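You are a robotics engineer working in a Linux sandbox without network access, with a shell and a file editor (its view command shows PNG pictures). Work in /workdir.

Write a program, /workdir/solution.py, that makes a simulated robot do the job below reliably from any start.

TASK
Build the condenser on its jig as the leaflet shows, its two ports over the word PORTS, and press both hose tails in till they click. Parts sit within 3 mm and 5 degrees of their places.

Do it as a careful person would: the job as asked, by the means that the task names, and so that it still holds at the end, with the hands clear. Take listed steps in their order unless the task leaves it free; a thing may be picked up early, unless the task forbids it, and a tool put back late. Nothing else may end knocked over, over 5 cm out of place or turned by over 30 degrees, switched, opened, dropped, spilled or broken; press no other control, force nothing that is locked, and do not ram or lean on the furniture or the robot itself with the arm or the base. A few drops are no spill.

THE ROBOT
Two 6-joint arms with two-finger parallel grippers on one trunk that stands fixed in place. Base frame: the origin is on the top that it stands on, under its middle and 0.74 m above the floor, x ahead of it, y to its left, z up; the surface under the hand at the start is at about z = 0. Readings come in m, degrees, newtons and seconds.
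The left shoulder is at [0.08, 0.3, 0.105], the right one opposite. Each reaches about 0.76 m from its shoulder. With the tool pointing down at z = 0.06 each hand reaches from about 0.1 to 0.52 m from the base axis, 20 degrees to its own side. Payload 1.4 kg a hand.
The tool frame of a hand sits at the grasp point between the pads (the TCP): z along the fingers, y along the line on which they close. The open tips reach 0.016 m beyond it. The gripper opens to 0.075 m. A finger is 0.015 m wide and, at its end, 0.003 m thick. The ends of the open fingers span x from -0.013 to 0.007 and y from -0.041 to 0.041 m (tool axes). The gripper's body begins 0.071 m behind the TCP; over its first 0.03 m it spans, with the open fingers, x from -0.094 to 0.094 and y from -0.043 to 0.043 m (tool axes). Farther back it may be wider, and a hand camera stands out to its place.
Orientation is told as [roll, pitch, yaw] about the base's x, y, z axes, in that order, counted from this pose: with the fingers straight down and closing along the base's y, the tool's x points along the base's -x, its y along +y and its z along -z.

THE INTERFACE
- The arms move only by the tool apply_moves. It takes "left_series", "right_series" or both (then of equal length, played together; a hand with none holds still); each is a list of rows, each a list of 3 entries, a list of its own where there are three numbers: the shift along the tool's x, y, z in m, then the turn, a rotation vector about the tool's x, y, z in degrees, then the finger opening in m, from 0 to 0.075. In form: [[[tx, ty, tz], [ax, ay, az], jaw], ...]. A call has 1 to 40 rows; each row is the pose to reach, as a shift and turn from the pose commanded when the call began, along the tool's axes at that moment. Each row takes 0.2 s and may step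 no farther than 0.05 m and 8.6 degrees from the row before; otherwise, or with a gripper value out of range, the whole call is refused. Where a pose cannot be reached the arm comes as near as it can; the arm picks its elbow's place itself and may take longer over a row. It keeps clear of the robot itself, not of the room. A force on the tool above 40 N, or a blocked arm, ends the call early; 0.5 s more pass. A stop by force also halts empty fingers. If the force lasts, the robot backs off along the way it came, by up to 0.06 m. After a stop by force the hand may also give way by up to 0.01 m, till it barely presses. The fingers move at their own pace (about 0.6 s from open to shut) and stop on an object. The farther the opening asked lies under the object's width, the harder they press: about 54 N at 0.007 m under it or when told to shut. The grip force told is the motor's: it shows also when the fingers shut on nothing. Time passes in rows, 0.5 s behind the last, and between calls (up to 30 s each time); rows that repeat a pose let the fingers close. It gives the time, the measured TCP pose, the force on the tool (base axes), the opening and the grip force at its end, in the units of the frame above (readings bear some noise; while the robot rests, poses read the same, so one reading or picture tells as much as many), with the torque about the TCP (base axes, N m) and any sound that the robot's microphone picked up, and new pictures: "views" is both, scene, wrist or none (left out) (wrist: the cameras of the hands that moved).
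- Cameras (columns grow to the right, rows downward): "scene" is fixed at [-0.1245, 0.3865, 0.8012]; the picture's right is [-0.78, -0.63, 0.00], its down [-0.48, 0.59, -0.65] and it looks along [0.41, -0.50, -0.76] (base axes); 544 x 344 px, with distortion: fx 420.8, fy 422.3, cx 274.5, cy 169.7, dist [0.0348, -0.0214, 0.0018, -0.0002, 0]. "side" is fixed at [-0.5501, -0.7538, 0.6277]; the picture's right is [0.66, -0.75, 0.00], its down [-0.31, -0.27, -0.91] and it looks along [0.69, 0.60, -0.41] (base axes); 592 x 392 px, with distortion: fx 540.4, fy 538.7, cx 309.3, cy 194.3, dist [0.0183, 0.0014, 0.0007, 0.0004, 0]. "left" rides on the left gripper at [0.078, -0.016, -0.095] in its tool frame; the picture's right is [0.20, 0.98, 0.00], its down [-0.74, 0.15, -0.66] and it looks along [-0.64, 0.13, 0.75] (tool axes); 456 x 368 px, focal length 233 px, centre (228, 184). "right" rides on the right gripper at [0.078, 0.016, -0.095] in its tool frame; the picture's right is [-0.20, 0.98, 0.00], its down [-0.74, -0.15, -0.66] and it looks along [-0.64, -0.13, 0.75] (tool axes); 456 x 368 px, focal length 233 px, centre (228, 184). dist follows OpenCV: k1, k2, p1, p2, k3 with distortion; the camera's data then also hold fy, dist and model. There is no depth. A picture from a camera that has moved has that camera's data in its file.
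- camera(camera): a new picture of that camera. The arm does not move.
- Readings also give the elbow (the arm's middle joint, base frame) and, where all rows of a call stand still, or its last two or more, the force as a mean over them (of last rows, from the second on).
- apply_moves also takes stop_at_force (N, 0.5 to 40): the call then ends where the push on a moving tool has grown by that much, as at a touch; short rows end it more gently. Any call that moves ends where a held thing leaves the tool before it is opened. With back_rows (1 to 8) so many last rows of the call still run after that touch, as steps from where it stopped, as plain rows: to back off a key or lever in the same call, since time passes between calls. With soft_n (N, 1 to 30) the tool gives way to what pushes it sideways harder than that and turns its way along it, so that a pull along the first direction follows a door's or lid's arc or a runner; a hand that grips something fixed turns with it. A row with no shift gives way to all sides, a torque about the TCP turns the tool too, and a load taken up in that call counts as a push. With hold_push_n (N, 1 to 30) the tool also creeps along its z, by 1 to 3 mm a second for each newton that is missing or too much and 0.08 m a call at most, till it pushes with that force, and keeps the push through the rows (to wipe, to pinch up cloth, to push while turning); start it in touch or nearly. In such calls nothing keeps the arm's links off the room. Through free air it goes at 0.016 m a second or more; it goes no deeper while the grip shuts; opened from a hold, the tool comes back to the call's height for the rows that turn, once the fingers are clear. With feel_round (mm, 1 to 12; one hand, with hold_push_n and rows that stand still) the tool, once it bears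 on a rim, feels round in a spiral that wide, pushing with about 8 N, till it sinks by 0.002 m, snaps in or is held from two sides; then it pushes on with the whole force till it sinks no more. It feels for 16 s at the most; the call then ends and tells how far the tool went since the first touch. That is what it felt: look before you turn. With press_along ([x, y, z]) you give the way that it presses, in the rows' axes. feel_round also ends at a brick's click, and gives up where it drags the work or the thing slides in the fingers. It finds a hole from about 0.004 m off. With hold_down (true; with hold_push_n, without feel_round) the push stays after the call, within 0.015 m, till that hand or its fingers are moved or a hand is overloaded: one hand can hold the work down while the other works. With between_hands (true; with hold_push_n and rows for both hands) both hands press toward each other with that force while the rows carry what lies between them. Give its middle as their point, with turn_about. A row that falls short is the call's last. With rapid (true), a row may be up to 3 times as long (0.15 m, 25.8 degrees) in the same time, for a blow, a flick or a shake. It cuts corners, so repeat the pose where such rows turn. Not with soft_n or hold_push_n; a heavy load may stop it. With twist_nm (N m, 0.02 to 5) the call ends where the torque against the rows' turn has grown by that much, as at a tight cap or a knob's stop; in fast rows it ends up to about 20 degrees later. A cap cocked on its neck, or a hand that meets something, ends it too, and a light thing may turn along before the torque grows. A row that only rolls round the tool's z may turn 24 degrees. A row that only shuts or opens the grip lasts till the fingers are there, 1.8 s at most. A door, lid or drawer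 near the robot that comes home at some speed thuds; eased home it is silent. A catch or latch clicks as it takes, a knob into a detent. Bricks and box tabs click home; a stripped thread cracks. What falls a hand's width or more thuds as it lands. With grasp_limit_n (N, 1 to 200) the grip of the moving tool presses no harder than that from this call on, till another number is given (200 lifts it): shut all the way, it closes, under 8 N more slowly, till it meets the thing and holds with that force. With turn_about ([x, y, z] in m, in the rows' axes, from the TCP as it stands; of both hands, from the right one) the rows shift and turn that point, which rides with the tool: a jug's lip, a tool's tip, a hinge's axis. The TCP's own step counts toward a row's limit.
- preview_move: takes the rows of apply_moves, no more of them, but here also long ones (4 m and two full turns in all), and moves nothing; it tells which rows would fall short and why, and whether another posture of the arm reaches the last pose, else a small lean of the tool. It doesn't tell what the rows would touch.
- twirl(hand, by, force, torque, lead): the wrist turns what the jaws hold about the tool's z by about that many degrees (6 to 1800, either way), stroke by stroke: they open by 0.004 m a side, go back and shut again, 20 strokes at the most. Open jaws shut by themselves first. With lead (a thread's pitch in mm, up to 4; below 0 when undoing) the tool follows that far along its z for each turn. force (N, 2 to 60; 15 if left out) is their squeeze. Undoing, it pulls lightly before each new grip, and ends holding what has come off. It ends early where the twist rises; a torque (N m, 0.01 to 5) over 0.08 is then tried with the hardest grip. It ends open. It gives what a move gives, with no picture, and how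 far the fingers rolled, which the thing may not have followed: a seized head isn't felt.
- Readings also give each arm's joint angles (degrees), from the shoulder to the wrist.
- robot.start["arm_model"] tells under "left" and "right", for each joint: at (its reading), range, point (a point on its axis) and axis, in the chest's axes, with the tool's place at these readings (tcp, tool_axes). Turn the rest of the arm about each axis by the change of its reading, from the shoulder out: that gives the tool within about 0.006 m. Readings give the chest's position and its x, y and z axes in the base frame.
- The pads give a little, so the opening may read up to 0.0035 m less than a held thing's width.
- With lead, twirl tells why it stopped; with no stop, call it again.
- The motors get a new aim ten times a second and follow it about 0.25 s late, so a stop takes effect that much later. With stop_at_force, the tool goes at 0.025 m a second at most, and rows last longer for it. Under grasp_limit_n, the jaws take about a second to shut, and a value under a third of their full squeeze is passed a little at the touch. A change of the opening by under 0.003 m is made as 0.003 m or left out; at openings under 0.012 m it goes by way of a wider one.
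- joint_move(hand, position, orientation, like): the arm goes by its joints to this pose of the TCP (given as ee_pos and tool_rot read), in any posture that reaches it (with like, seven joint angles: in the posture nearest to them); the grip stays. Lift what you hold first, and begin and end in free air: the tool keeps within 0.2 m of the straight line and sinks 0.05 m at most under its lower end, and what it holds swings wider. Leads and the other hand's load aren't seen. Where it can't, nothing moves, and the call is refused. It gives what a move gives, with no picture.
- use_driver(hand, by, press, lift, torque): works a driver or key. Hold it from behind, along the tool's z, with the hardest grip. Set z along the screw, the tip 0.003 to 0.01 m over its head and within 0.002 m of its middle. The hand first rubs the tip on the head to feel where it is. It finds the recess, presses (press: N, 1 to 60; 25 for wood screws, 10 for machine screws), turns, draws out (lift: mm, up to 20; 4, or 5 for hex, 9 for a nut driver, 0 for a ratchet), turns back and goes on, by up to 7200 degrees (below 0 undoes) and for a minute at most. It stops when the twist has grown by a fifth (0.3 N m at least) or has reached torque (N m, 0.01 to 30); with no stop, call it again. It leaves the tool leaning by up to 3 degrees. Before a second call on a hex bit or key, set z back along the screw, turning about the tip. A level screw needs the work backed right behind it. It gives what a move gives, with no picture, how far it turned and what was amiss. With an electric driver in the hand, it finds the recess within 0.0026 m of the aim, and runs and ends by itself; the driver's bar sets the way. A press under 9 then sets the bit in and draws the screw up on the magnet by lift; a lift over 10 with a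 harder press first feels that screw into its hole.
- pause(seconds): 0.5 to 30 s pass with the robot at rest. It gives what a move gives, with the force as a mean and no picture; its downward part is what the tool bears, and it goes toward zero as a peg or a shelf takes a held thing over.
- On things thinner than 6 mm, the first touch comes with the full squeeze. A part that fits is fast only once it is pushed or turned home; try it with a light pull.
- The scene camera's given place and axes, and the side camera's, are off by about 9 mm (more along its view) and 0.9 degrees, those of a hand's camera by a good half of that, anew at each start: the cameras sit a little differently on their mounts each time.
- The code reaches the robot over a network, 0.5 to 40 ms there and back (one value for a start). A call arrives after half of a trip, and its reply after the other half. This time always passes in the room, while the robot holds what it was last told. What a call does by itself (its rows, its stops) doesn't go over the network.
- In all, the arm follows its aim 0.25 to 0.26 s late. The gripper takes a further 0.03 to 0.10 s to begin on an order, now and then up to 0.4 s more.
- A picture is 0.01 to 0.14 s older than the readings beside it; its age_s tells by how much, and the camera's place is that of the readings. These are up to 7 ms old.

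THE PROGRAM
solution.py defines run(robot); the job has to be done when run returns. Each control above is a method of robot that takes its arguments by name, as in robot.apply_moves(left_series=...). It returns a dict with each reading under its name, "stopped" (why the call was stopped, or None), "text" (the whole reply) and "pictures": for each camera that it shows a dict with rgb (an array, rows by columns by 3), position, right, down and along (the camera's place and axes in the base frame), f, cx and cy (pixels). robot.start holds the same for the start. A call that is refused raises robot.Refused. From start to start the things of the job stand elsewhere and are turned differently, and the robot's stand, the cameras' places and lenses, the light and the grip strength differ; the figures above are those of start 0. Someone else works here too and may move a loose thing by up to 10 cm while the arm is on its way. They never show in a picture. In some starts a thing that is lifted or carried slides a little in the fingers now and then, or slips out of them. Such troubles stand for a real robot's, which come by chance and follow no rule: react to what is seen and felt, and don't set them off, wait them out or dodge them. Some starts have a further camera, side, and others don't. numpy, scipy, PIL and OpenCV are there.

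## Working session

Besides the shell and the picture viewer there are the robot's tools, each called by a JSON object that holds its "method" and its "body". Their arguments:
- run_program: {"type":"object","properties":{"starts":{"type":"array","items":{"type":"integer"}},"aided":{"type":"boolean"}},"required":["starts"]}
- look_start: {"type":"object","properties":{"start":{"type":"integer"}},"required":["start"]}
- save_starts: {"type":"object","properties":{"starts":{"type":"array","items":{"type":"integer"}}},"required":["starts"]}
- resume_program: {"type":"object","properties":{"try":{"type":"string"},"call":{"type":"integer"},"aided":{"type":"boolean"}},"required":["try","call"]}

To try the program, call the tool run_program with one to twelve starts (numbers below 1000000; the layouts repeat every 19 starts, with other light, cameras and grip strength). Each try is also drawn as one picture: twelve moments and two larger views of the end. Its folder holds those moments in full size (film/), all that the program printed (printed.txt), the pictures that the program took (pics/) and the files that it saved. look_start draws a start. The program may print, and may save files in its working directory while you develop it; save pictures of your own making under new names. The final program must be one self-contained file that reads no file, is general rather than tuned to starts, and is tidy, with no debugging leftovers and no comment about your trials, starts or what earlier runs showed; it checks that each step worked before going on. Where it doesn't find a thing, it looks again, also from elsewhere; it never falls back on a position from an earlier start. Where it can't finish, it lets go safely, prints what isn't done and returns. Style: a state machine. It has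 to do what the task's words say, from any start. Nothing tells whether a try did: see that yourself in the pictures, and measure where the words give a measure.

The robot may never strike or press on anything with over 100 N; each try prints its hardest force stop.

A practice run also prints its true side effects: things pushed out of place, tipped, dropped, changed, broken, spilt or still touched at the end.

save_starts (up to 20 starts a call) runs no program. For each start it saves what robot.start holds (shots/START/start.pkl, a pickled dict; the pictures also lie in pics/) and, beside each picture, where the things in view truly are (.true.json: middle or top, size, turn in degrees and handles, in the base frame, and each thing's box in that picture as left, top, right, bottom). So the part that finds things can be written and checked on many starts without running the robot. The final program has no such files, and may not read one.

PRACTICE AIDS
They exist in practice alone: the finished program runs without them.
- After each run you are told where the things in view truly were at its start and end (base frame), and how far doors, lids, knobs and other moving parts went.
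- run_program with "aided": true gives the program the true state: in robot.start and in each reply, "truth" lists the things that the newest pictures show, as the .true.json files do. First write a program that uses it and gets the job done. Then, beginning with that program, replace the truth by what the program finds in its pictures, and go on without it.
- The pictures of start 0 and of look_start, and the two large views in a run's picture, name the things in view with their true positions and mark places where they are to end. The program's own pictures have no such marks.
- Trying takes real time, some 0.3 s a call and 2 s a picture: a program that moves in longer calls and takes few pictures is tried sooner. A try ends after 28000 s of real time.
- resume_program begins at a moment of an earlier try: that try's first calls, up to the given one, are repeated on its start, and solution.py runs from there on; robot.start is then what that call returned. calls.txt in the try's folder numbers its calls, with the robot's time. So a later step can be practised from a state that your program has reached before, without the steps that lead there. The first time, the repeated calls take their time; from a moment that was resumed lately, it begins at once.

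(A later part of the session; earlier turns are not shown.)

```bash
cd /workdir; cat src/p2*.py src/p3*.py
```

```text
# ------------------------------------------------------------------- parts

def mm(*values):
    return np.array(values, float) * MM


CORNERS = np.array([(1, 1), (-1, 1), (-1, -1), (1, -1)])
PINS = CORNERS * 10.3 * MM
PEGS = mm(-72, -24, 24, 72)
PORTS = [pose(z * EZ) @ spin(90 * DEG, EY) for z in mm(28, 78)]
HEXAGON = [(11 * np.cos(a), 11 * np.sin(a), z) for a in np.arange(30, 360, 60) * DEG for z in (0, 14.2)]
LABEL = Block.box(mm(39.5, 55.5), mm(-30, 30), mm(9.9, 10.2))

# Things stand on their origin.  The jacket's ports and the jig's label lie along x.
# A hose tail's origin is at its shoulder, and z points to its barbed end.
MODELS = {
    "tube": [pipe(*mm(8, 7, 0, 120))],
    "collar": [pipe(*mm(29, 27.5, 0, 31)),
               Lathe(mm((0, 14), (27.5, 14), (27.5, 17), (0, 17)), rims=mm((27.4, 14), (27.4, 17)),
                     holes=[(x, y, 8.5 * MM) for x, y in PINS])],
    "jacket": [pipe(*mm(27, 25.3, 0, 106))] + [pipe(*mm(8.3, 7, 26, 47), port) for port in PORTS],
    "cone": [Lathe(mm((27, 0), (27, 22), (12, 48)), rims=mm((27, 0))),
             Lathe(mm((12, 48), (12, 66), (10.6, 66), (10.6, 48)), rims=mm((12, 66), (10.6, 66)))],
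    "tail": [Block(mm(*HEXAGON)), Lathe(mm((0, -11.3), (6, -11.3), (6, 0))),
             Lathe(mm((5.9, 14.2), (5.9, 29.5), (5.2, 35.5), (0, 35.5)),
                   rims=mm((3.8, 35.5), (5.2, 35.5), (5.9, 14.2)))],
    "board": [Block.box(mm(-100, 100), mm(-30, 30), mm(0, 16))],
    "peg": [Lathe(mm((6, 0), (6, 25), (0, 25)))],
    "jig": [Block.box(mm(-60, 60), mm(-65, 65), mm(0, 10)), LABEL] + [
        Lathe(mm((8, 10), (8, 20), (6.9, 20), (6.9, 72), (4.1, 80), (0, 80)), pose((x, y, 0)),
              rims=mm((8, 10), (8, 20), (4.1, 80))) for x, y in PINS],
    "leaflet": [Block([(x, y, z) for y in mm(-210, 210) for x, z in mm((-97, 0), (56, 265), (97, 0))])],
}
COLOURED = ("tube", "collar", "jacket", "cone", "tail", "board", "peg")
LYING = pose(mm(12, 0, 9.5)) @ spin(-90 * DEG, EY)


def part(kind, frame=np.eye(4)):
    return Body(kind, MODELS[kind], frame)


# -------------------------------------------------------------------- arms

JOINTS = [0, 1, 3, 4, 5, 6]
OPEN = 0.075
ROLL_AXIS = np.array([-0.044, 0, 0])      # a point on the wrist's roll axis, tool frame
# A finger's sections: height along the tool, its back edge, its thickness.
FINGER = np.array([(16, -4, 3), (0, -17, 6), (-20, -40, 13), (-35, -61, 20),
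                   (-45, -95, 24), (-56, -95, 25)]) * MM
# Masses (kg) of the links beyond the shoulder, and how the joints give (rad per N m).
LINK_MASSES = np.array([1.1, 0.7, 0.45, 0.4, 0.65])
JOINT_GIVE = np.array([0, 0.08, 0.05, 0.16, 0.62, 0.1]) * DEG
BASE_PLAY = 0.14 * DEG
FRICTION = np.array([0.3, 0.42, 0.65, 0.55, 0.38, 0.38]) * DEG      # how far each joint lags


def hand_solids(opening):
    """The gripper without its camera, in the tool frame."""
    solids = [Block.box((-0.094, 0.005), (-0.043, 0.043), (-0.082, -0.066))]
    for side, rack in ((1, (-0.04, 0.005)), (-1, (-0.094, -0.048))):
        pad = side * opening / 2
        for sections in zip(FINGER, FINGER[1:]):
            solids.append(Block([(x, pad + side * y, z) for z, back, thick in sections
                                 for x in (back, 0.005) for y in (0, thick)]))
        solids.append(Block.box((-0.094, 0.005), (pad, pad + side * 0.025), (-0.066, -0.056)))
        solids.append(Block.box(rack, (pad, pad - side * 0.04), (-0.066, -0.056)))
    return solids


class Chain:
    """The ideal joints of one arm, as the start's arm model gives them."""

    def __init__(self, model, chest):
        self.home = np.array(model["at"])[JOINTS] * DEG
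        self.limits = np.array(model["range"])[JOINTS] * DEG
        self.points = np.array(model["point"])[JOINTS] + chest
        self.axes = unit(np.array(model["axis"])[JOINTS])
        self.home_tool = pose(model["tcp"] + chest, squared(np.array(model["tool_axes"]).T))
        self.wrist = self.points[5] + self.axes[5] * ((self.points[4] - self.points[5]) @ self.axes[5])

    def links(self, q):
        """How each link has moved from its place at the start: (..., 6, 4, 4)."""
        axes = turn((q - self.home)[..., None] * self.axes)
        moves = pose(self.points - (axes @ self.points[..., None])[..., 0], axes)
        for joint in range(1, 6):
            moves[..., joint, :, :] = moves[..., joint - 1, :, :] @ moves[..., joint, :, :]
        return moves

    def tool(self, q):
        return self.links(q)[..., 5, :, :] @ self.home_tool

    def hinges(self, q):
        """A point on each joint's axis, and the axis."""
        links = self.links(q)
        return ((links[..., :3, :3] @ self.points[..., None])[..., 0] + links[..., :3, 3],
                (links[..., :3, :3] @ self.axes[..., None])[..., 0])

    def solve(self, tool):
        """Joint angles for tool poses; NaN too far out, or with the wrist over the foot."""
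        upright, pitch, _, _, yaw, roll = self.axes
        foot, shoulder, elbow, knuckle = self.points[:4]
        move = tool @ inverse(self.home_tool)
        wrist = carry(move, self.wrist)
        swing = angle_about(upright, self.wrist - foot, wrist - foot)
        unswing = turn(-np.multiply.outer(swing, upright))
        axes = unswing @ move[..., :3, :3]
        wrist = foot + (unswing @ (wrist - foot)[..., None])[..., 0]
        lever = pitch @ np.cross(yaw, roll)
        side = np.arcsin(np.clip(axes @ roll @ pitch / lever, -1, 1)) - np.arctan(pitch @ roll / lever)
        sideways = turn(np.multiply.outer(side, yaw))
        dip = angle_about(pitch, sideways @ roll, axes @ roll)
        dipped = turn(np.multiply.outer(dip, pitch))
        twist = angle_about(roll, yaw, np.swapaxes(dipped @ sideways, -1, -2) @ axes @ yaw)
        reach = wrist - dipped @ (self.wrist - knuckle) - shoulder
        upper, fore = elbow - shoulder, knuckle - elbow
        cosine = (np.sum(reach ** 2, -1) - upper @ upper - fore @ fore) / (
            2 * np.linalg.norm(upper) * np.linalg.norm(fore))
        fold = np.arccos(np.clip(cosine, -1, 1)) - angle_about(pitch, upper, fore)
        lift = angle_about(pitch, upper + turn(np.multiply.outer(fold, pitch)) @ fore, reach)
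        q = wrap(self.home + np.stack([swing, lift, fold, dip - lift - fold, side, twist], -1))
        steady = np.hypot(*np.moveaxis(wrist - foot, -1, 0)[:2]) > 0.045
        return np.where(((np.abs(cosine) < 1) & steady)[..., None], q, np.nan)

    def outreach(self, q):
        """How far the wrist stands out in front of the foot's axis."""
        return carry(self.links(q * (np.arange(6) > 0))[..., 5, :, :], self.wrist)[..., 0] - self.points[0, 0]

    def slack(self, q):
        """Distance to the nearest joint limit."""
        return np.nan_to_num(np.minimum(q - self.limits[:, 0], self.limits[:, 1] - q).min(-1), nan=-1)

    def weight(self, q):
        """Torque of the arm's own weight on each joint."""
        points, axes = self.hinges(q)
        hand = carry(self.tool(q), np.array([-0.035, 0, -0.09]))
        centres = np.stack([points[..., 1:3, :].mean(-2), points[..., 2:4, :].mean(-2),
                            points[..., 4, :], points[..., 5, :], hand], -2)
        moments = np.cross(centres[..., None, :, :] - points[..., None, :], -9.81 * EZ)
        borne = LINK_MASSES * (np.arange(1, 6) >= np.arange(6)[:, None])
        return np.sum(np.sum(moments * borne[..., None], -2) * axes, -1)


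class Arm:
    """One arm: where it truly is, what room it takes, and how it is driven.

    Joint angles q are always as the motors read them; poses are true ones."""

    def __init__(self, robot, side):
        self.robot, self.side = robot, side
        self.chain = Chain(robot.start["arm_model"][side], np.array(robot.start["chest position"]))
        self.base, self.zero, self.give, self.play = np.eye(4), np.zeros(6), JOINT_GIVE.copy(), 0.0
        self.q = self.chain.home.copy()
        self.note(robot.start)
        self.command, self.jaw, self.load = self.q.copy(), OPEN, None
        self.told_mount = inverse(self.chain.tool(self.q)) @ told_pose(robot.start["pictures"][side])
        self.mount = self.told_mount.copy()
        self.shapes, self.other = {}, None

    # Where it is.

    def note(self, reply):
        def told(name):
            return reply[f"{self.side}_{name}"]
        axes = Rotation.from_euler("xyz", told("tool_rot"), degrees=True).as_matrix()
        q = self.chain.solve(pose(told("ee_pos"), axes @ np.diag([-1.0, 1, -1])))
        coarse = np.array(told("joint angles"))[JOINTS] * DEG
        q = q if np.all(np.abs(q - coarse) < 0.5 * DEG) else coarse
        self.play = np.clip(self.play - (q[0] - self.q[0]), -BASE_PLAY, BASE_PLAY)
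        self.q, self.width, self.force = q, told("grip_width"), np.array(told("force"))
        self.reply = reply

    def bent(self, q):
        return q + self.zero + self.give * self.chain.weight(q)

    def true_joints(self):
        return self.bent(self.q) + self.play * np.eye(6)[0]

    @property
    def tool(self):
        return self.base @ self.chain.tool(self.true_joints())

    def solve(self, tool):
        """Readings that put the tool truly at these poses; NaN out of reach."""
        q = self.chain.solve(inverse(self.base) @ tool)
        guess = np.nan_to_num(q) - self.zero
        return q - (self.bent(guess) - guess)

    # What room it takes.

    def shape(self, opening):
        """The hand's solids and points on them, in the tool frame."""
        key = round(opening * 500)
        if key not in self.shapes:
            solids = hand_solids(key / 500)
            lens = self.told_mount
            cube = Block.box((-0.013, 0.013), (-0.013, 0.013), (-0.024, 0.0))
            stalk = np.linspace(ROLL_AXIS - 0.103 * EZ, lens[:3, 3] - 0.01 * lens[:3, 2], 18)
            skin = np.concatenate([solid.filling() for solid in solids]
                                  + [carry(lens, cube.filling()), stalk + 5 * MM * EZ])
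            skin = skin[np.unique((skin / (5 * MM)).round(), axis=0, return_index=True)[1]]
            tips = [solid.skin for solid in solids if solid.corners[:, 2].max() > -1 * MM]
            self.shapes[key] = solids, np.concatenate([skin] + tips)
        return self.shapes[key]

    def hand(self):
        return Body("hand", self.shape(self.width)[0], self.tool)

    def balls(self, q):
        """Centres (..., n, 3) and radii of spheres that cover the arm up to the gripper."""
        q = self.bent(q)
        points, axes = self.chain.hinges(q)
        shoulder, elbow, knuckle, motor = np.moveaxis(points[..., 1:5, :], -2, 0)
        tool = self.chain.tool(q)
        wrist = carry(self.chain.links(q)[..., 5, :, :], self.chain.wrist)
        bend = elbow + 0.05 * np.cross(unit(knuckle - elbow), axes[..., 2, :])
        balls = [(shoulder + k / 4 * (elbow - shoulder), 0.05) for k in range(5)]
        balls += [(bend + k / 5 * (knuckle - bend), 0.045) for k in range(6)]
        balls += [(wrist + 0.065 * unit(motor - wrist), 0.042), (wrist, 0.04)]
        balls += [(carry(tool, ROLL_AXIS + z * EZ), 0.035) for z in (-0.13, -0.1)]
        centres, radii = zip(*balls)
        return carry(self.base, np.stack(centres, -2)), np.array(radii)

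    def cloud(self, q, opening, load):
        """Points (..., n, 3) on the hand and its load (a body in the tool frame)."""
        skin = self.shape(opening)[1]
        if load is not None:
            skin = np.concatenate([skin, load.skin()])
        return carry(self.base @ self.chain.tool(self.bent(q)), skin)

    # How it is driven.

    def drive(self, waypoints, **options):
        """Commands these joint angles, one a row; tells whether all were played."""
        for first in range(0, len(waypoints), 40):
            batch = np.asarray(waypoints[first:first + 40])
            steps = inverse(self.chain.tool(self.command)) @ self.chain.tool(batch)
            turns = Rotation.from_matrix(steps[:, :3, :3]).as_rotvec(degrees=True)
            rows = [[step[:3, 3].tolist(), vector.tolist(), self.jaw] for step, vector in zip(steps, turns)]
            self.note(self.robot.apply_moves(**{self.side + "_series": rows}, **options))
            if self.reply["stopped"] or "hand out of reach" in self.reply["text"]:
                self.command = self.q.copy()
                return False
            self.command = batch[-1].copy()
        return True

    def sweep(self, goal):
        """Goes by the joints, easing in and out."""
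        tools = self.chain.tool(np.linspace(self.command, goal, 21))
        steps = np.array([offset(b, a) for a, b in zip(tools, tools[1:])])
        rows = 20 * max(np.linalg.norm(steps[:, :3], axis=1).max() / 0.027,
                        np.linalg.norm(steps[:, 3:], axis=1).max() / (5 * DEG))
        ease = (1 - np.cos(np.linspace(0, np.pi, int(rows) + 3)[1:, None])) / 2
        if not self.drive(self.command + ease * (goal - self.command)):
            raise Trouble(f"the {self.side} arm was stopped on its way")

    def line(self, tool, pace):
        """Joint angles along the straight way from here to a pose, one a row."""
        start = self.tool
        step = offset(tool, start)
        rows = int(max(np.linalg.norm(step[:3]) / pace, np.linalg.norm(step[3:]) / (4 * DEG))) + 1
        way = self.solve(nudged(start, np.linspace(0, 1, rows + 1)[1:, None] * step))
        if self.chain.slack(way).min() < 0.3 * DEG:
            raise Trouble(f"the {self.side} arm cannot reach")
        return way

    def glide(self, tool, pace=0.012, **options):
        """Goes straight to a pose; the command leads by the joints' friction."""
        way = self.line(tool, pace)
        moves = np.diff(way, axis=0, prepend=[self.q])
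        lead, command = self.command - self.q, []
        for goal, move in zip(way, moves):
            blend = np.minimum(np.abs(move) / (0.25 * DEG), 1)
            lead = lead + blend * (np.sign(move) * FRICTION - lead)
            command.append(goal + lead)
        return self.drive(self.within_limits(command), **options)

    def within_limits(self, q):
        return np.clip(q, self.chain.limits[:, 0] + 0.3 * DEG, self.chain.limits[:, 1] - 0.3 * DEG)

    def settle(self, tool, near=0.7 * MM, tries=6):
        """Works against the joints' friction till the tool is at the pose."""
        goal = self.solve(tool)
        if self.chain.slack(goal) < 0:
            raise Trouble(f"the {self.side} arm cannot reach")
        for _ in range(tries):
            miss = offset(tool, self.tool)
            if np.linalg.norm(miss[:3]) < near and np.linalg.norm(miss[3:]) < near / 0.1:
                break
            error = goal - self.q - self.play * np.eye(6)[0]
            lead = self.command - self.q
            idle = np.maximum(FRICTION - lead * np.sign(error), 0) * (np.abs(error) > 0.08 * DEG)
            push = np.clip(0.8 * error + 0.8 * idle * np.sign(error), -2 * DEG, 2 * DEG)
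            command = self.q + np.clip(lead + push, -3 * DEG, 3 * DEG)
            self.drive([self.within_limits(command)] * 2)

    def grip(self, opening, **options):
        self.jaw = float(np.clip(opening, 0, OPEN))
        self.drive([self.command] * 5, **options)

    def look(self):
        """A picture taken at rest."""
        self.drive([self.command], views="wrist")
        return View(self, self.reply["pictures"][self.side])


def told_pose(picture):
    return pose(picture["position"], squared(np.c_[picture["right"], picture["down"], picture["along"]]))
```

```bash
cd /workdir; cat src/p4*.py src/p5*.py
```

```text
# -------------------------------------------------------- room and routes

LEVERS = np.array([0.45, 0.45, 0.4, 0.25, 0.2, 0.13])     # m that the hand goes per rad
MARGIN = 0.025
CRUISE = 0.11
FAR_WALL = 0.72
FOOT = [Lathe(mm((0, 0), (55, 0), (55, 120), (0, 120))), Block.box(mm(-38, 38), mm(-103, 103), mm(0, 8))]


def travel(a, b):
    return np.linalg.norm((a - b) * LEVERS, axis=-1)


def post(x, y, radius, height):
    return Body("post", [Lathe([(0, 0), (radius, 0), (radius, height), (0, height)])],
                pose((x, y, 0)))


def gaps(bodies, points):
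    """For each cloud of points, its distance from each body; rough where that is large."""
    found = np.stack([body.gap(points[:, ::23]).min(1) for body in bodies], 1)
    for k, body in enumerate(bodies):
        near = found[:, k] < 0.07
        if near.any():
            found[near, k] = body.gap(points[near]).min(1)
    return found


def apart(points, centres, radii):
    """Distance of each point from the nearest sphere."""
    squares = (np.sum(points ** 2, -1)[..., None, :] + np.sum(centres ** 2, -1)[..., None]
               - 2 * centres @ np.swapaxes(points, -1, -2))
    return (np.sqrt(np.maximum(squares, 0)) - radii[:, None]).min(-2)


class Room:
    """What stands about, and ways for the arms between it."""

    def __init__(self, arms):
        self.arms, self.things = arms, []
        self.pole = [post(-0.02, 0, 0.065, 0.05), post(-0.02, 0, 0.035, 0.9)]
        self.cruise = CRUISE      # on their way, the hands stay above this height
        self.chance = np.random.default_rng(0)

    @property
    def feet(self):
        return [Body("foot", FOOT, arm.base @ pose(arm.chain.points[0] * (1, 1, 0))) for arm in self.arms]

    def clearances(self, arm, q, opening, load=None, ignore=(), mate=None):
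        """For each q, how far an arm with its hand and load is from the table (first)
        and from each other thing.  The other arm counts where its q is given."""
        cloud = arm.cloud(q, opening, load)
        centres, radii = arm.balls(q)
        bodies = self.pole + [thing for thing in self.things if thing not in ignore]
        found = [cloud[..., 2], (centres[..., 2] - radii)[:, 1:], FAR_WALL - cloud[..., 0],
                 apart(cloud[:, ::7], centres[:, :5], radii[:5]), arm.chain.outreach(q)[:, None] - 0.02]
        if mate is not None:
            other = arm.other
            its_cloud = other.cloud(mate, other.width, other.load).reshape(-1, 3)
            its_centres, its_radii = other.balls(np.atleast_2d(mate))
            its_balls = its_centres.reshape(-1, 3), np.tile(its_radii, len(its_centres))
            near = [apart(cloud[:, ::3], *its_balls), apart(centres, *its_balls) - radii,
                    apart(its_cloud[::3], centres, radii),
                    cKDTree(its_cloud).query(cloud[:, ::2], distance_upper_bound=0.08)[0]]
            found.append(np.concatenate(near, 1) - 0.015)
        by_arm = [(body.gap(centres) - radii)[:, 1:].min(1) for body in bodies]
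        return np.c_[np.stack([gap.min(1) for gap in found], 1), gaps(self.feet, cloud),
                     np.minimum(gaps(bodies, cloud), np.transpose(by_arm))]

    def route(self, arm, goal):
        """Joint angles to go through to the goal: the shortest free way in a random map."""
        ends = np.array([arm.q, goal])

        def clearances(q):
            found = self.clearances(arm, q, max(arm.jaw, arm.width), arm.load, mate=arm.other.q)
            return np.c_[found, found[:, 0] - self.cruise + MARGIN]

        def free(q):
            eased = at_ends - 2 * MM + 0.2 * travel(q[:, None], ends)[..., None]
            return np.all(clearances(q) >= np.minimum(eased.min(1), MARGIN), axis=1)

        def passable(a, b):
            way = np.linspace(a, b, int(travel(a, b) / 0.012) + 3)[1:-1]
            return free(way[len(way) // 6::len(way) // 3 + 1]).all() and free(way).all()

        at_ends = clearances(ends)
        if passable(*ends):
            return ends[1:]
        for spread in (0.12, 0.3, 0.6):
            share = np.clip(self.chance.uniform(-0.4, 1.4, (150, 1)), 0, 1)
            nodes = ends[0] + share * (ends[1] - ends[0])
            nodes += self.chance.normal(size=nodes.shape) * self.chance.uniform(0.2, 1, share.shape) * spread
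            nodes[:, 1] -= self.chance.uniform(0, 2 * spread, len(nodes))
            nodes = nodes[arm.chain.slack(nodes) > 3 * DEG]
            nodes = np.r_[ends, nodes[free(nodes)]]
            cost, good = travel(nodes[:, None], nodes) + 0.05, set()
            for _ in range(120):
                before = dijkstra(cost, indices=1, return_predecessors=True)[1]
                if before[0] < 0:
                    break
                path = [0]
                while path[-1] != 1:
                    path.append(before[path[-1]])
                for leg in zip(path, path[1:]):
                    if leg not in good and not passable(*nodes[list(leg)]):
                        cost[leg] = cost[leg[::-1]] = 0
                        break
                    good.add(leg)
                else:
                    return nodes[path[1:]]
        raise Trouble(f"the {arm.side} arm has no free way")

    def go(self, arm, goal):
        for q in self.route(arm, goal):
            arm.sweep(q)


def vantages(arm, point, distances):
    """Joint angles from which a hand's camera has a point in the open part of its picture."""
    grid = np.meshgrid(np.arange(-180, 180, 15) * DEG, np.arange(5, 90, 10) * DEG,
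                       np.arange(-100, 101, 25) * DEG, distances, [-0.45, 0, 0.45])
    azimuth, tilt, roll, distance, aside = (values.ravel() for values in grid)
    sight = pointing(azimuth, tilt, roll + 90 * DEG)
    eye = sight @ spin(-aside, EY) @ spin(-0.4 + 0.3 * np.abs(aside), EX)
    eye[:, :3, 3] = point - distance[:, None] * sight[:, :3, 2]
    q = arm.solve(eye @ inverse(arm.mount))
    good = arm.chain.slack(q) > 3 * DEG
    return q[good], eye[good]


# ---------------------------------------------------------------- pictures

class View:
    """A hand camera's picture, with how both arms stood when it was taken."""

    def __init__(self, arm, picture):
        self.arm, self.rgb = arm, np.asarray(picture["rgb"])
        self.focal, self.centre = picture["f"], np.array([picture["cx"], picture["cy"]]) - 0.5
        self.q, self.play, self.width = arm.q.copy(), arm.play, arm.width
        self.told_mount = inverse(arm.chain.tool(arm.q)) @ told_pose(picture)
        self.stray = arm.play * np.eye(6)[0]      # of the joints from their calibration
        self.mate = arm.other.q.copy(), arm.other.width
        self.locate()

    def locate(self):
        self.joints = self.arm.bent(self.q) + self.stray
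        self.tool = self.arm.base @ self.arm.chain.tool(self.joints)
        self.eye = self.tool @ self.arm.mount

    def twists(self):
        """How the camera shifts and turns with each joint: 6 by 6."""
        points, axes = self.arm.chain.hinges(self.joints)
        points, axes = carry(self.arm.base, points), axes @ self.arm.base[:3, :3].T
        return np.c_[np.cross(axes, self.eye[:3, 3] - points), axes].T

    def project(self, points):
        """Pixels and depths of points."""
        local = (points - self.eye[:3, 3]) @ self.eye[:3, :3]
        depth = local[..., 2]
        return self.centre + self.focal * local[..., :2] / np.maximum(depth, 1e-3)[..., None], depth

    def rays(self, pixels):
        flat = (pixels - self.centre) / self.focal
        return unit(np.concatenate([flat, np.ones_like(flat[..., :1])], -1)) @ self.eye[:3, :3].T

    def paint(self, mask, corners):
        """Marks the convex hull of points in a mask."""
        pixels, depth = self.project(corners)
        if np.sum(depth > 0.01) > 2:
            pixels = np.clip(pixels[depth > 0.01], -4000, 4000).round().astype(np.int32)
            cv2.fillConvexPoly(mask, cv2.convexHull(pixels), 1)

    def robot(self):
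        """Both hands, and spheres that cover the other arm and its camera."""
        mate, (q, width) = self.arm.other, self.mate
        tool = mate.base @ mate.chain.tool(mate.bent(q))
        centres, radii = mate.balls(q)
        stalk = np.linspace(centres[-1], carry(tool, mate.mount[:3, 3]), 12)
        return ([Body("hand", self.arm.shape(self.width)[0], self.tool), Body("hand", mate.shape(width)[0], tool)],
                np.r_[centres, stalk], np.r_[radii, [0.009] * 11, 0.02])

    def robot_hit(self, rays):
        """How far along each ray the robot is met."""
        hands, centres, radii = self.robot()
        eye = self.eye[:3, 3]
        along = rays @ (centres - eye).T
        chord = along ** 2 - np.sum((centres - eye) ** 2, 1) + radii ** 2
        reach = np.where((chord > 0) & (along > 0), along - np.sqrt(np.abs(chord)), np.inf)
        return np.min([reach.min(1)] + [hand.hit(eye, rays) for hand in hands], axis=0)

    @cached_property
    def hidden(self):
        """Where the robot itself is in the picture."""
        hands, centres, radii = self.robot()
        mask = np.zeros(self.rgb.shape[:2], np.uint8)
        for hand in hands:
            for solid in hand.solids:
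                self.paint(mask, carry(hand.frame, solid.corners))
        for centre, radius in zip(centres, radii):
            self.paint(mask, centre + radius * BALL)
        return cv2.dilate(mask, np.ones((5, 5), np.uint8))

    def within(self, pixels, depth, border=2):
        corner = np.array(self.rgb.shape[1::-1]) - 1 - border
        return (depth > 0.03) & np.all((pixels >= border) & (pixels <= corner), axis=-1)

    @cached_property
    def colours(self):
        """Two channels: how much brighter (a logarithm) and how much warmer than the table."""
        rgb = cv2.GaussianBlur(self.rgb.astype(np.float32), (0, 0), 0.6)
        total = rgb.sum(2) + 45
        channels = np.dstack([np.log(total), (rgb[..., 0] - rgb[..., 2]) / total])
        pixels, depth = self.project(TABLE)
        column, row = pixels[self.within(pixels, depth)].round().astype(int).T
        table = channels[row, column][self.hidden[row, column] == 0]
        return channels - np.float32(np.percentile(table, 35, axis=0) if len(table) > 20 else (6, 0.03))

    @cached_property
    def slopes(self):
        """Slopes of both channels to the right, then downward."""
        scaled = self.colours * np.array([1, 3], np.float32)
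        return np.dstack([cv2.Scharr(scaled, cv2.CV_32F, *way, scale=1 / 32) for way in ((1, 0), (0, 1))])

    @cached_property
    def features(self):
        """Pixels and descriptors of the spots that stand out."""
        grey = cv2.cvtColor(self.rgb, cv2.COLOR_RGB2GRAY)
        free = 1 - cv2.dilate(self.hidden, np.ones((11, 11), np.uint8))
        sift = cv2.SIFT_create(900, 4, contrastThreshold=0.016, enable_precise_upscale=True)
        keys, marks = sift.detectAndCompute(grey, free)
        if len(keys) < 2:
            return np.zeros((0, 2)), np.zeros((0, 128), np.float32)
        return np.array([key.pt for key in keys]), np.sqrt(marks / marks.sum(1, keepdims=True))


TABLE = np.array(list(itertools.product(np.arange(0.04, 0.5, 0.02), np.arange(-0.55, 0.55, 0.02), [0])))
BALL = unit(np.array([p for p in itertools.product((-1, 0, 1), repeat=3) if any(p)], float))


# ------------------------------------------------------------- calibration

JOINT_SCATTER = np.array([0.1, 0.07, 0.07, 0.07, 0.07, 0.07]) * DEG
STRAY = 1.6 * JOINT_SCATTER


def matches(a, b, tolerance):
    """Pairs of features that look alike and whose rays meet within so many pixels."""
    (here, marks), (there, others) = a.features, b.features
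    if min(len(here), len(there)) < 10:
        return np.zeros((0, 2), int)
    rays, other_rays = a.rays(here), b.rays(there)
    base = unit(b.eye[:3, 3] - a.eye[:3, 3])
    skew = np.abs(unit(np.cross(base, rays)) @ other_rays.T) * a.focal
    meet = (skew < tolerance) & ((rays @ base)[:, None] > other_rays @ base - tolerance / a.focal)
    unlike = np.where(meet, 2 - 2 * marks @ others.T, 0.55)
    best, second = np.partition(unlike, 1, axis=1)[:, :2].T
    mate = unlike.argmin(1)
    good = np.flatnonzero((best < 0.6 * second) & (best < 0.25) & (unlike.argmin(0)[mate] == np.arange(len(here))))
    pairs = np.c_[good, mate[good]]
    if tolerance > 10:
        flat = [(view.features[0][index] - view.centre) / view.focal for view, index in zip((a, b), pairs.T)]
        agree = cv2.findEssentialMat(*flat, np.eye(3), cv2.USAC_MAGSAC, 0.999, 1 / a.focal)[1] if len(pairs) >= 10 else None
        pairs = pairs[:0] if agree is None or agree.sum() < 10 else pairs[agree.ravel() > 0]
    return pairs if len(pairs) >= 5 else pairs[:0]


def tracks(views, tolerance):
    """Spots of the room that several views show: view, spot and pixel of each sighting."""
    pixels = [view.features[0] for view in views]
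    first = np.cumsum([0] + [len(found) for found in pixels])
    links = [matches(views[a], views[b], tolerance) + first[[a, b]]
             for a, b in itertools.combinations(range(len(views)), 2)]
    links = np.concatenate(links)
    graph = sparse.coo_matrix((np.ones(len(links)), links.T), shape=(first[-1],) * 2)
    spot = connected_components(graph, directed=False)[1]
    seen_in = np.repeat(np.arange(len(views)), np.diff(first))
    sightings = np.bincount(spot)
    witnesses = np.bincount(np.unique(spot * len(views) + seen_in) // len(views))
    keep = ((witnesses >= 3) & (witnesses >= 0.8 * sightings))[spot]
    return seen_in[keep], np.unique(spot[keep], return_inverse=True)[1], np.concatenate(pixels)[keep]


def summed(index, values):
    total = np.zeros((index.max() + 1,) + values.shape[1:])
    np.add.at(total, index, values)
    return total


class Calibration:
    """Each arm's foot, joint zeros, camera mount and sag, with each view's stray."""

    def __init__(self, arms, views):
        self.arms, self.views = arms, views
        for arm in arms:
            told = np.array([view.told_mount for view in views if view.arm is arm])
            arm.told_mount = pose(np.median(told[:, :3, 3], axis=0), squared(told[:, :3, :3].mean(0)))
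        own = np.r_[[7 * MM] * 3, [0.7 * DEG] * 3, [1.8 * DEG] * 6, [5 * MM] * 3, [0.5 * DEG] * 3,
                    0.25 * JOINT_GIVE + 1e-6]
        self.spread = np.r_[np.tile(own, len(arms)), np.tile(JOINT_SCATTER, len(views))]
        self.values = np.zeros(len(self.spread))
        self.root = np.diag(self.spread)      # of the values' covariance
        self.plays = np.array([view.play * np.eye(6)[0] for view in views])
        self.move(0 * self.values)

    def move(self, step):
        self.values += self.root @ step
        shared, strays = np.split(self.values, [24 * len(self.arms)])
        for arm, (base, zero, mount, give) in zip(self.arms, shared.reshape(-1, 4, 6)):
            foot = pose(arm.chain.points[0])
            arm.base, arm.mount = nudged(foot, base) @ inverse(foot), nudged(arm.told_mount, mount)
            arm.zero, arm.give = zero.copy(), JOINT_GIVE + give
        for view, stray in zip(self.views, self.plays + strays.reshape(-1, 6)):
            view.stray = stray
            view.locate()

    def twists(self):
        """How each camera shifts and turns with a step."""
        twists = np.zeros((len(self.views), 6, len(self.values)))
        for k, view in enumerate(self.views):
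            arm, joints = view.arm, view.twists()
            own, stray = 24 * self.arms.index(arm), 24 * len(self.arms) + 6 * k
            twists[k, :, own:own + 24] = np.c_[about(np.eye(6), view.eye[:3, 3] - arm.chain.points[0]), joints,
                                               freedom(1, 1, view.tool[:3, :3]), joints * arm.chain.weight(view.q)]
            twists[k, :, stray:stray + 6] = joints
        return twists @ self.root

    def adjust(self):
        """Bundle adjustment on the room's texture; tells how many sightings agree in each view."""
        focal, centre, count = self.views[0].focal, self.views[0].centre, len(self.views)
        for step, tolerance in enumerate([30, 20, 12, 8, 5, 3, 2, 1.5, 1, 1, 2, 1.5, 1] + [0.7] * 6):
            if step in (0, 10):
                seen_in, spot, pixels = tracks(self.views, 3 if step else 60)
                if len(spot) < 100:
                    return np.zeros(count)
            eyes = np.array([view.eye for view in self.views])[seen_in]
            if step <= 10:
                rays = unit(np.einsum("nij,nj->ni", eyes[:, :3, :3], np.c_[(pixels - centre) / focal, 0 * spot + 1]))
                across = np.eye(3) - rays[:, :, None] * rays[:, None]
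                spots = np.linalg.solve(summed(spot, across) + 1e-9 * np.eye(3),
                                        summed(spot, across @ eyes[:, :3, 3:]))[..., 0]
            sight = spots[spot] - eyes[:, :3, 3]
            local = np.einsum("nji,nj->ni", eyes[:, :3, :3], sight)
            depth = np.maximum(local[:, 2:], 0.05)
            miss = centre + focal * local[:, :2] / depth - pixels
            size = np.linalg.norm(miss, axis=1)
            weight = (local[:, 2] > 0.05) / (tolerance ** 2 + size ** 2)
            by_local = focal / depth[..., None] * np.concatenate(
                [np.broadcast_to(np.eye(2), (len(spot), 2, 2)), -(local[:, :2] / depth)[..., None]], 2)
            by_spot = by_local @ np.swapaxes(eyes[:, :3, :3], 1, 2)
            slopes = np.concatenate([-by_spot, np.cross(by_spot, sight[:, None]), by_spot, miss[..., None]], 2)
            normal = np.swapaxes(slopes, 1, 2) @ slopes * weight[:, None, None]

            # The spots are eliminated, which leaves equations for the cameras alone.
            cameras, ties = np.zeros((count, 6, 10)), np.zeros((len(spots), count, 6, 3))
            np.add.at(cameras, seen_in, normal[:, :6])
            np.add.at(ties, (spot, seen_in), normal[:, :6, 6:9])
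            ties, own = ties.reshape(len(spots), -1, 3), summed(spot, normal[:, 6:9])
            loose = np.linalg.inv(own[:, :, 6:9] + 10 * np.eye(3))
            stiffness = block_diag(*cameras[:, :, :6]) - np.tensordot(ties @ loose, ties, ([0, 2], [0, 2]))
            pull = cameras[:, :, 9].ravel() - np.einsum("pij,pj->i", ties @ loose, own[:, :, 9])
            twists = self.twists().reshape(6 * count, -1)
            stiffness = twists.T @ stiffness @ twists + np.eye(len(self.values))
            change = -np.linalg.solve(stiffness, twists.T @ pull + self.values / self.spread)
            spots -= (loose @ (own[:, :, 9] + (twists @ change) @ ties)[..., None])[..., 0]
            self.move(change)
        self.root = self.root @ np.linalg.cholesky(np.linalg.inv(stiffness))
        return np.bincount(seen_in, size < 1, count)


class Strays:
    """Lets the joints of each view stand a little off their calibration."""

    def __init__(self, views, size=1.0):
        self.views, self.spread = views, size * STRAY

    def move(self, step):
        for view, stray in zip(self.views, step.reshape(-1, 6)):
            view.stray = view.stray + self.spread * stray
            view.locate()

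    def twists(self):
        return block_diag(*(view.twists() * self.spread for view in self.views)).reshape(len(self.views), 6, -1)


class Steady:
    """Views that stay as they are."""

    def __init__(self, views):
        self.views = views

    def move(self, step):
        pass

    def twists(self):
        return np.zeros((len(self.views), 6, 0))
```

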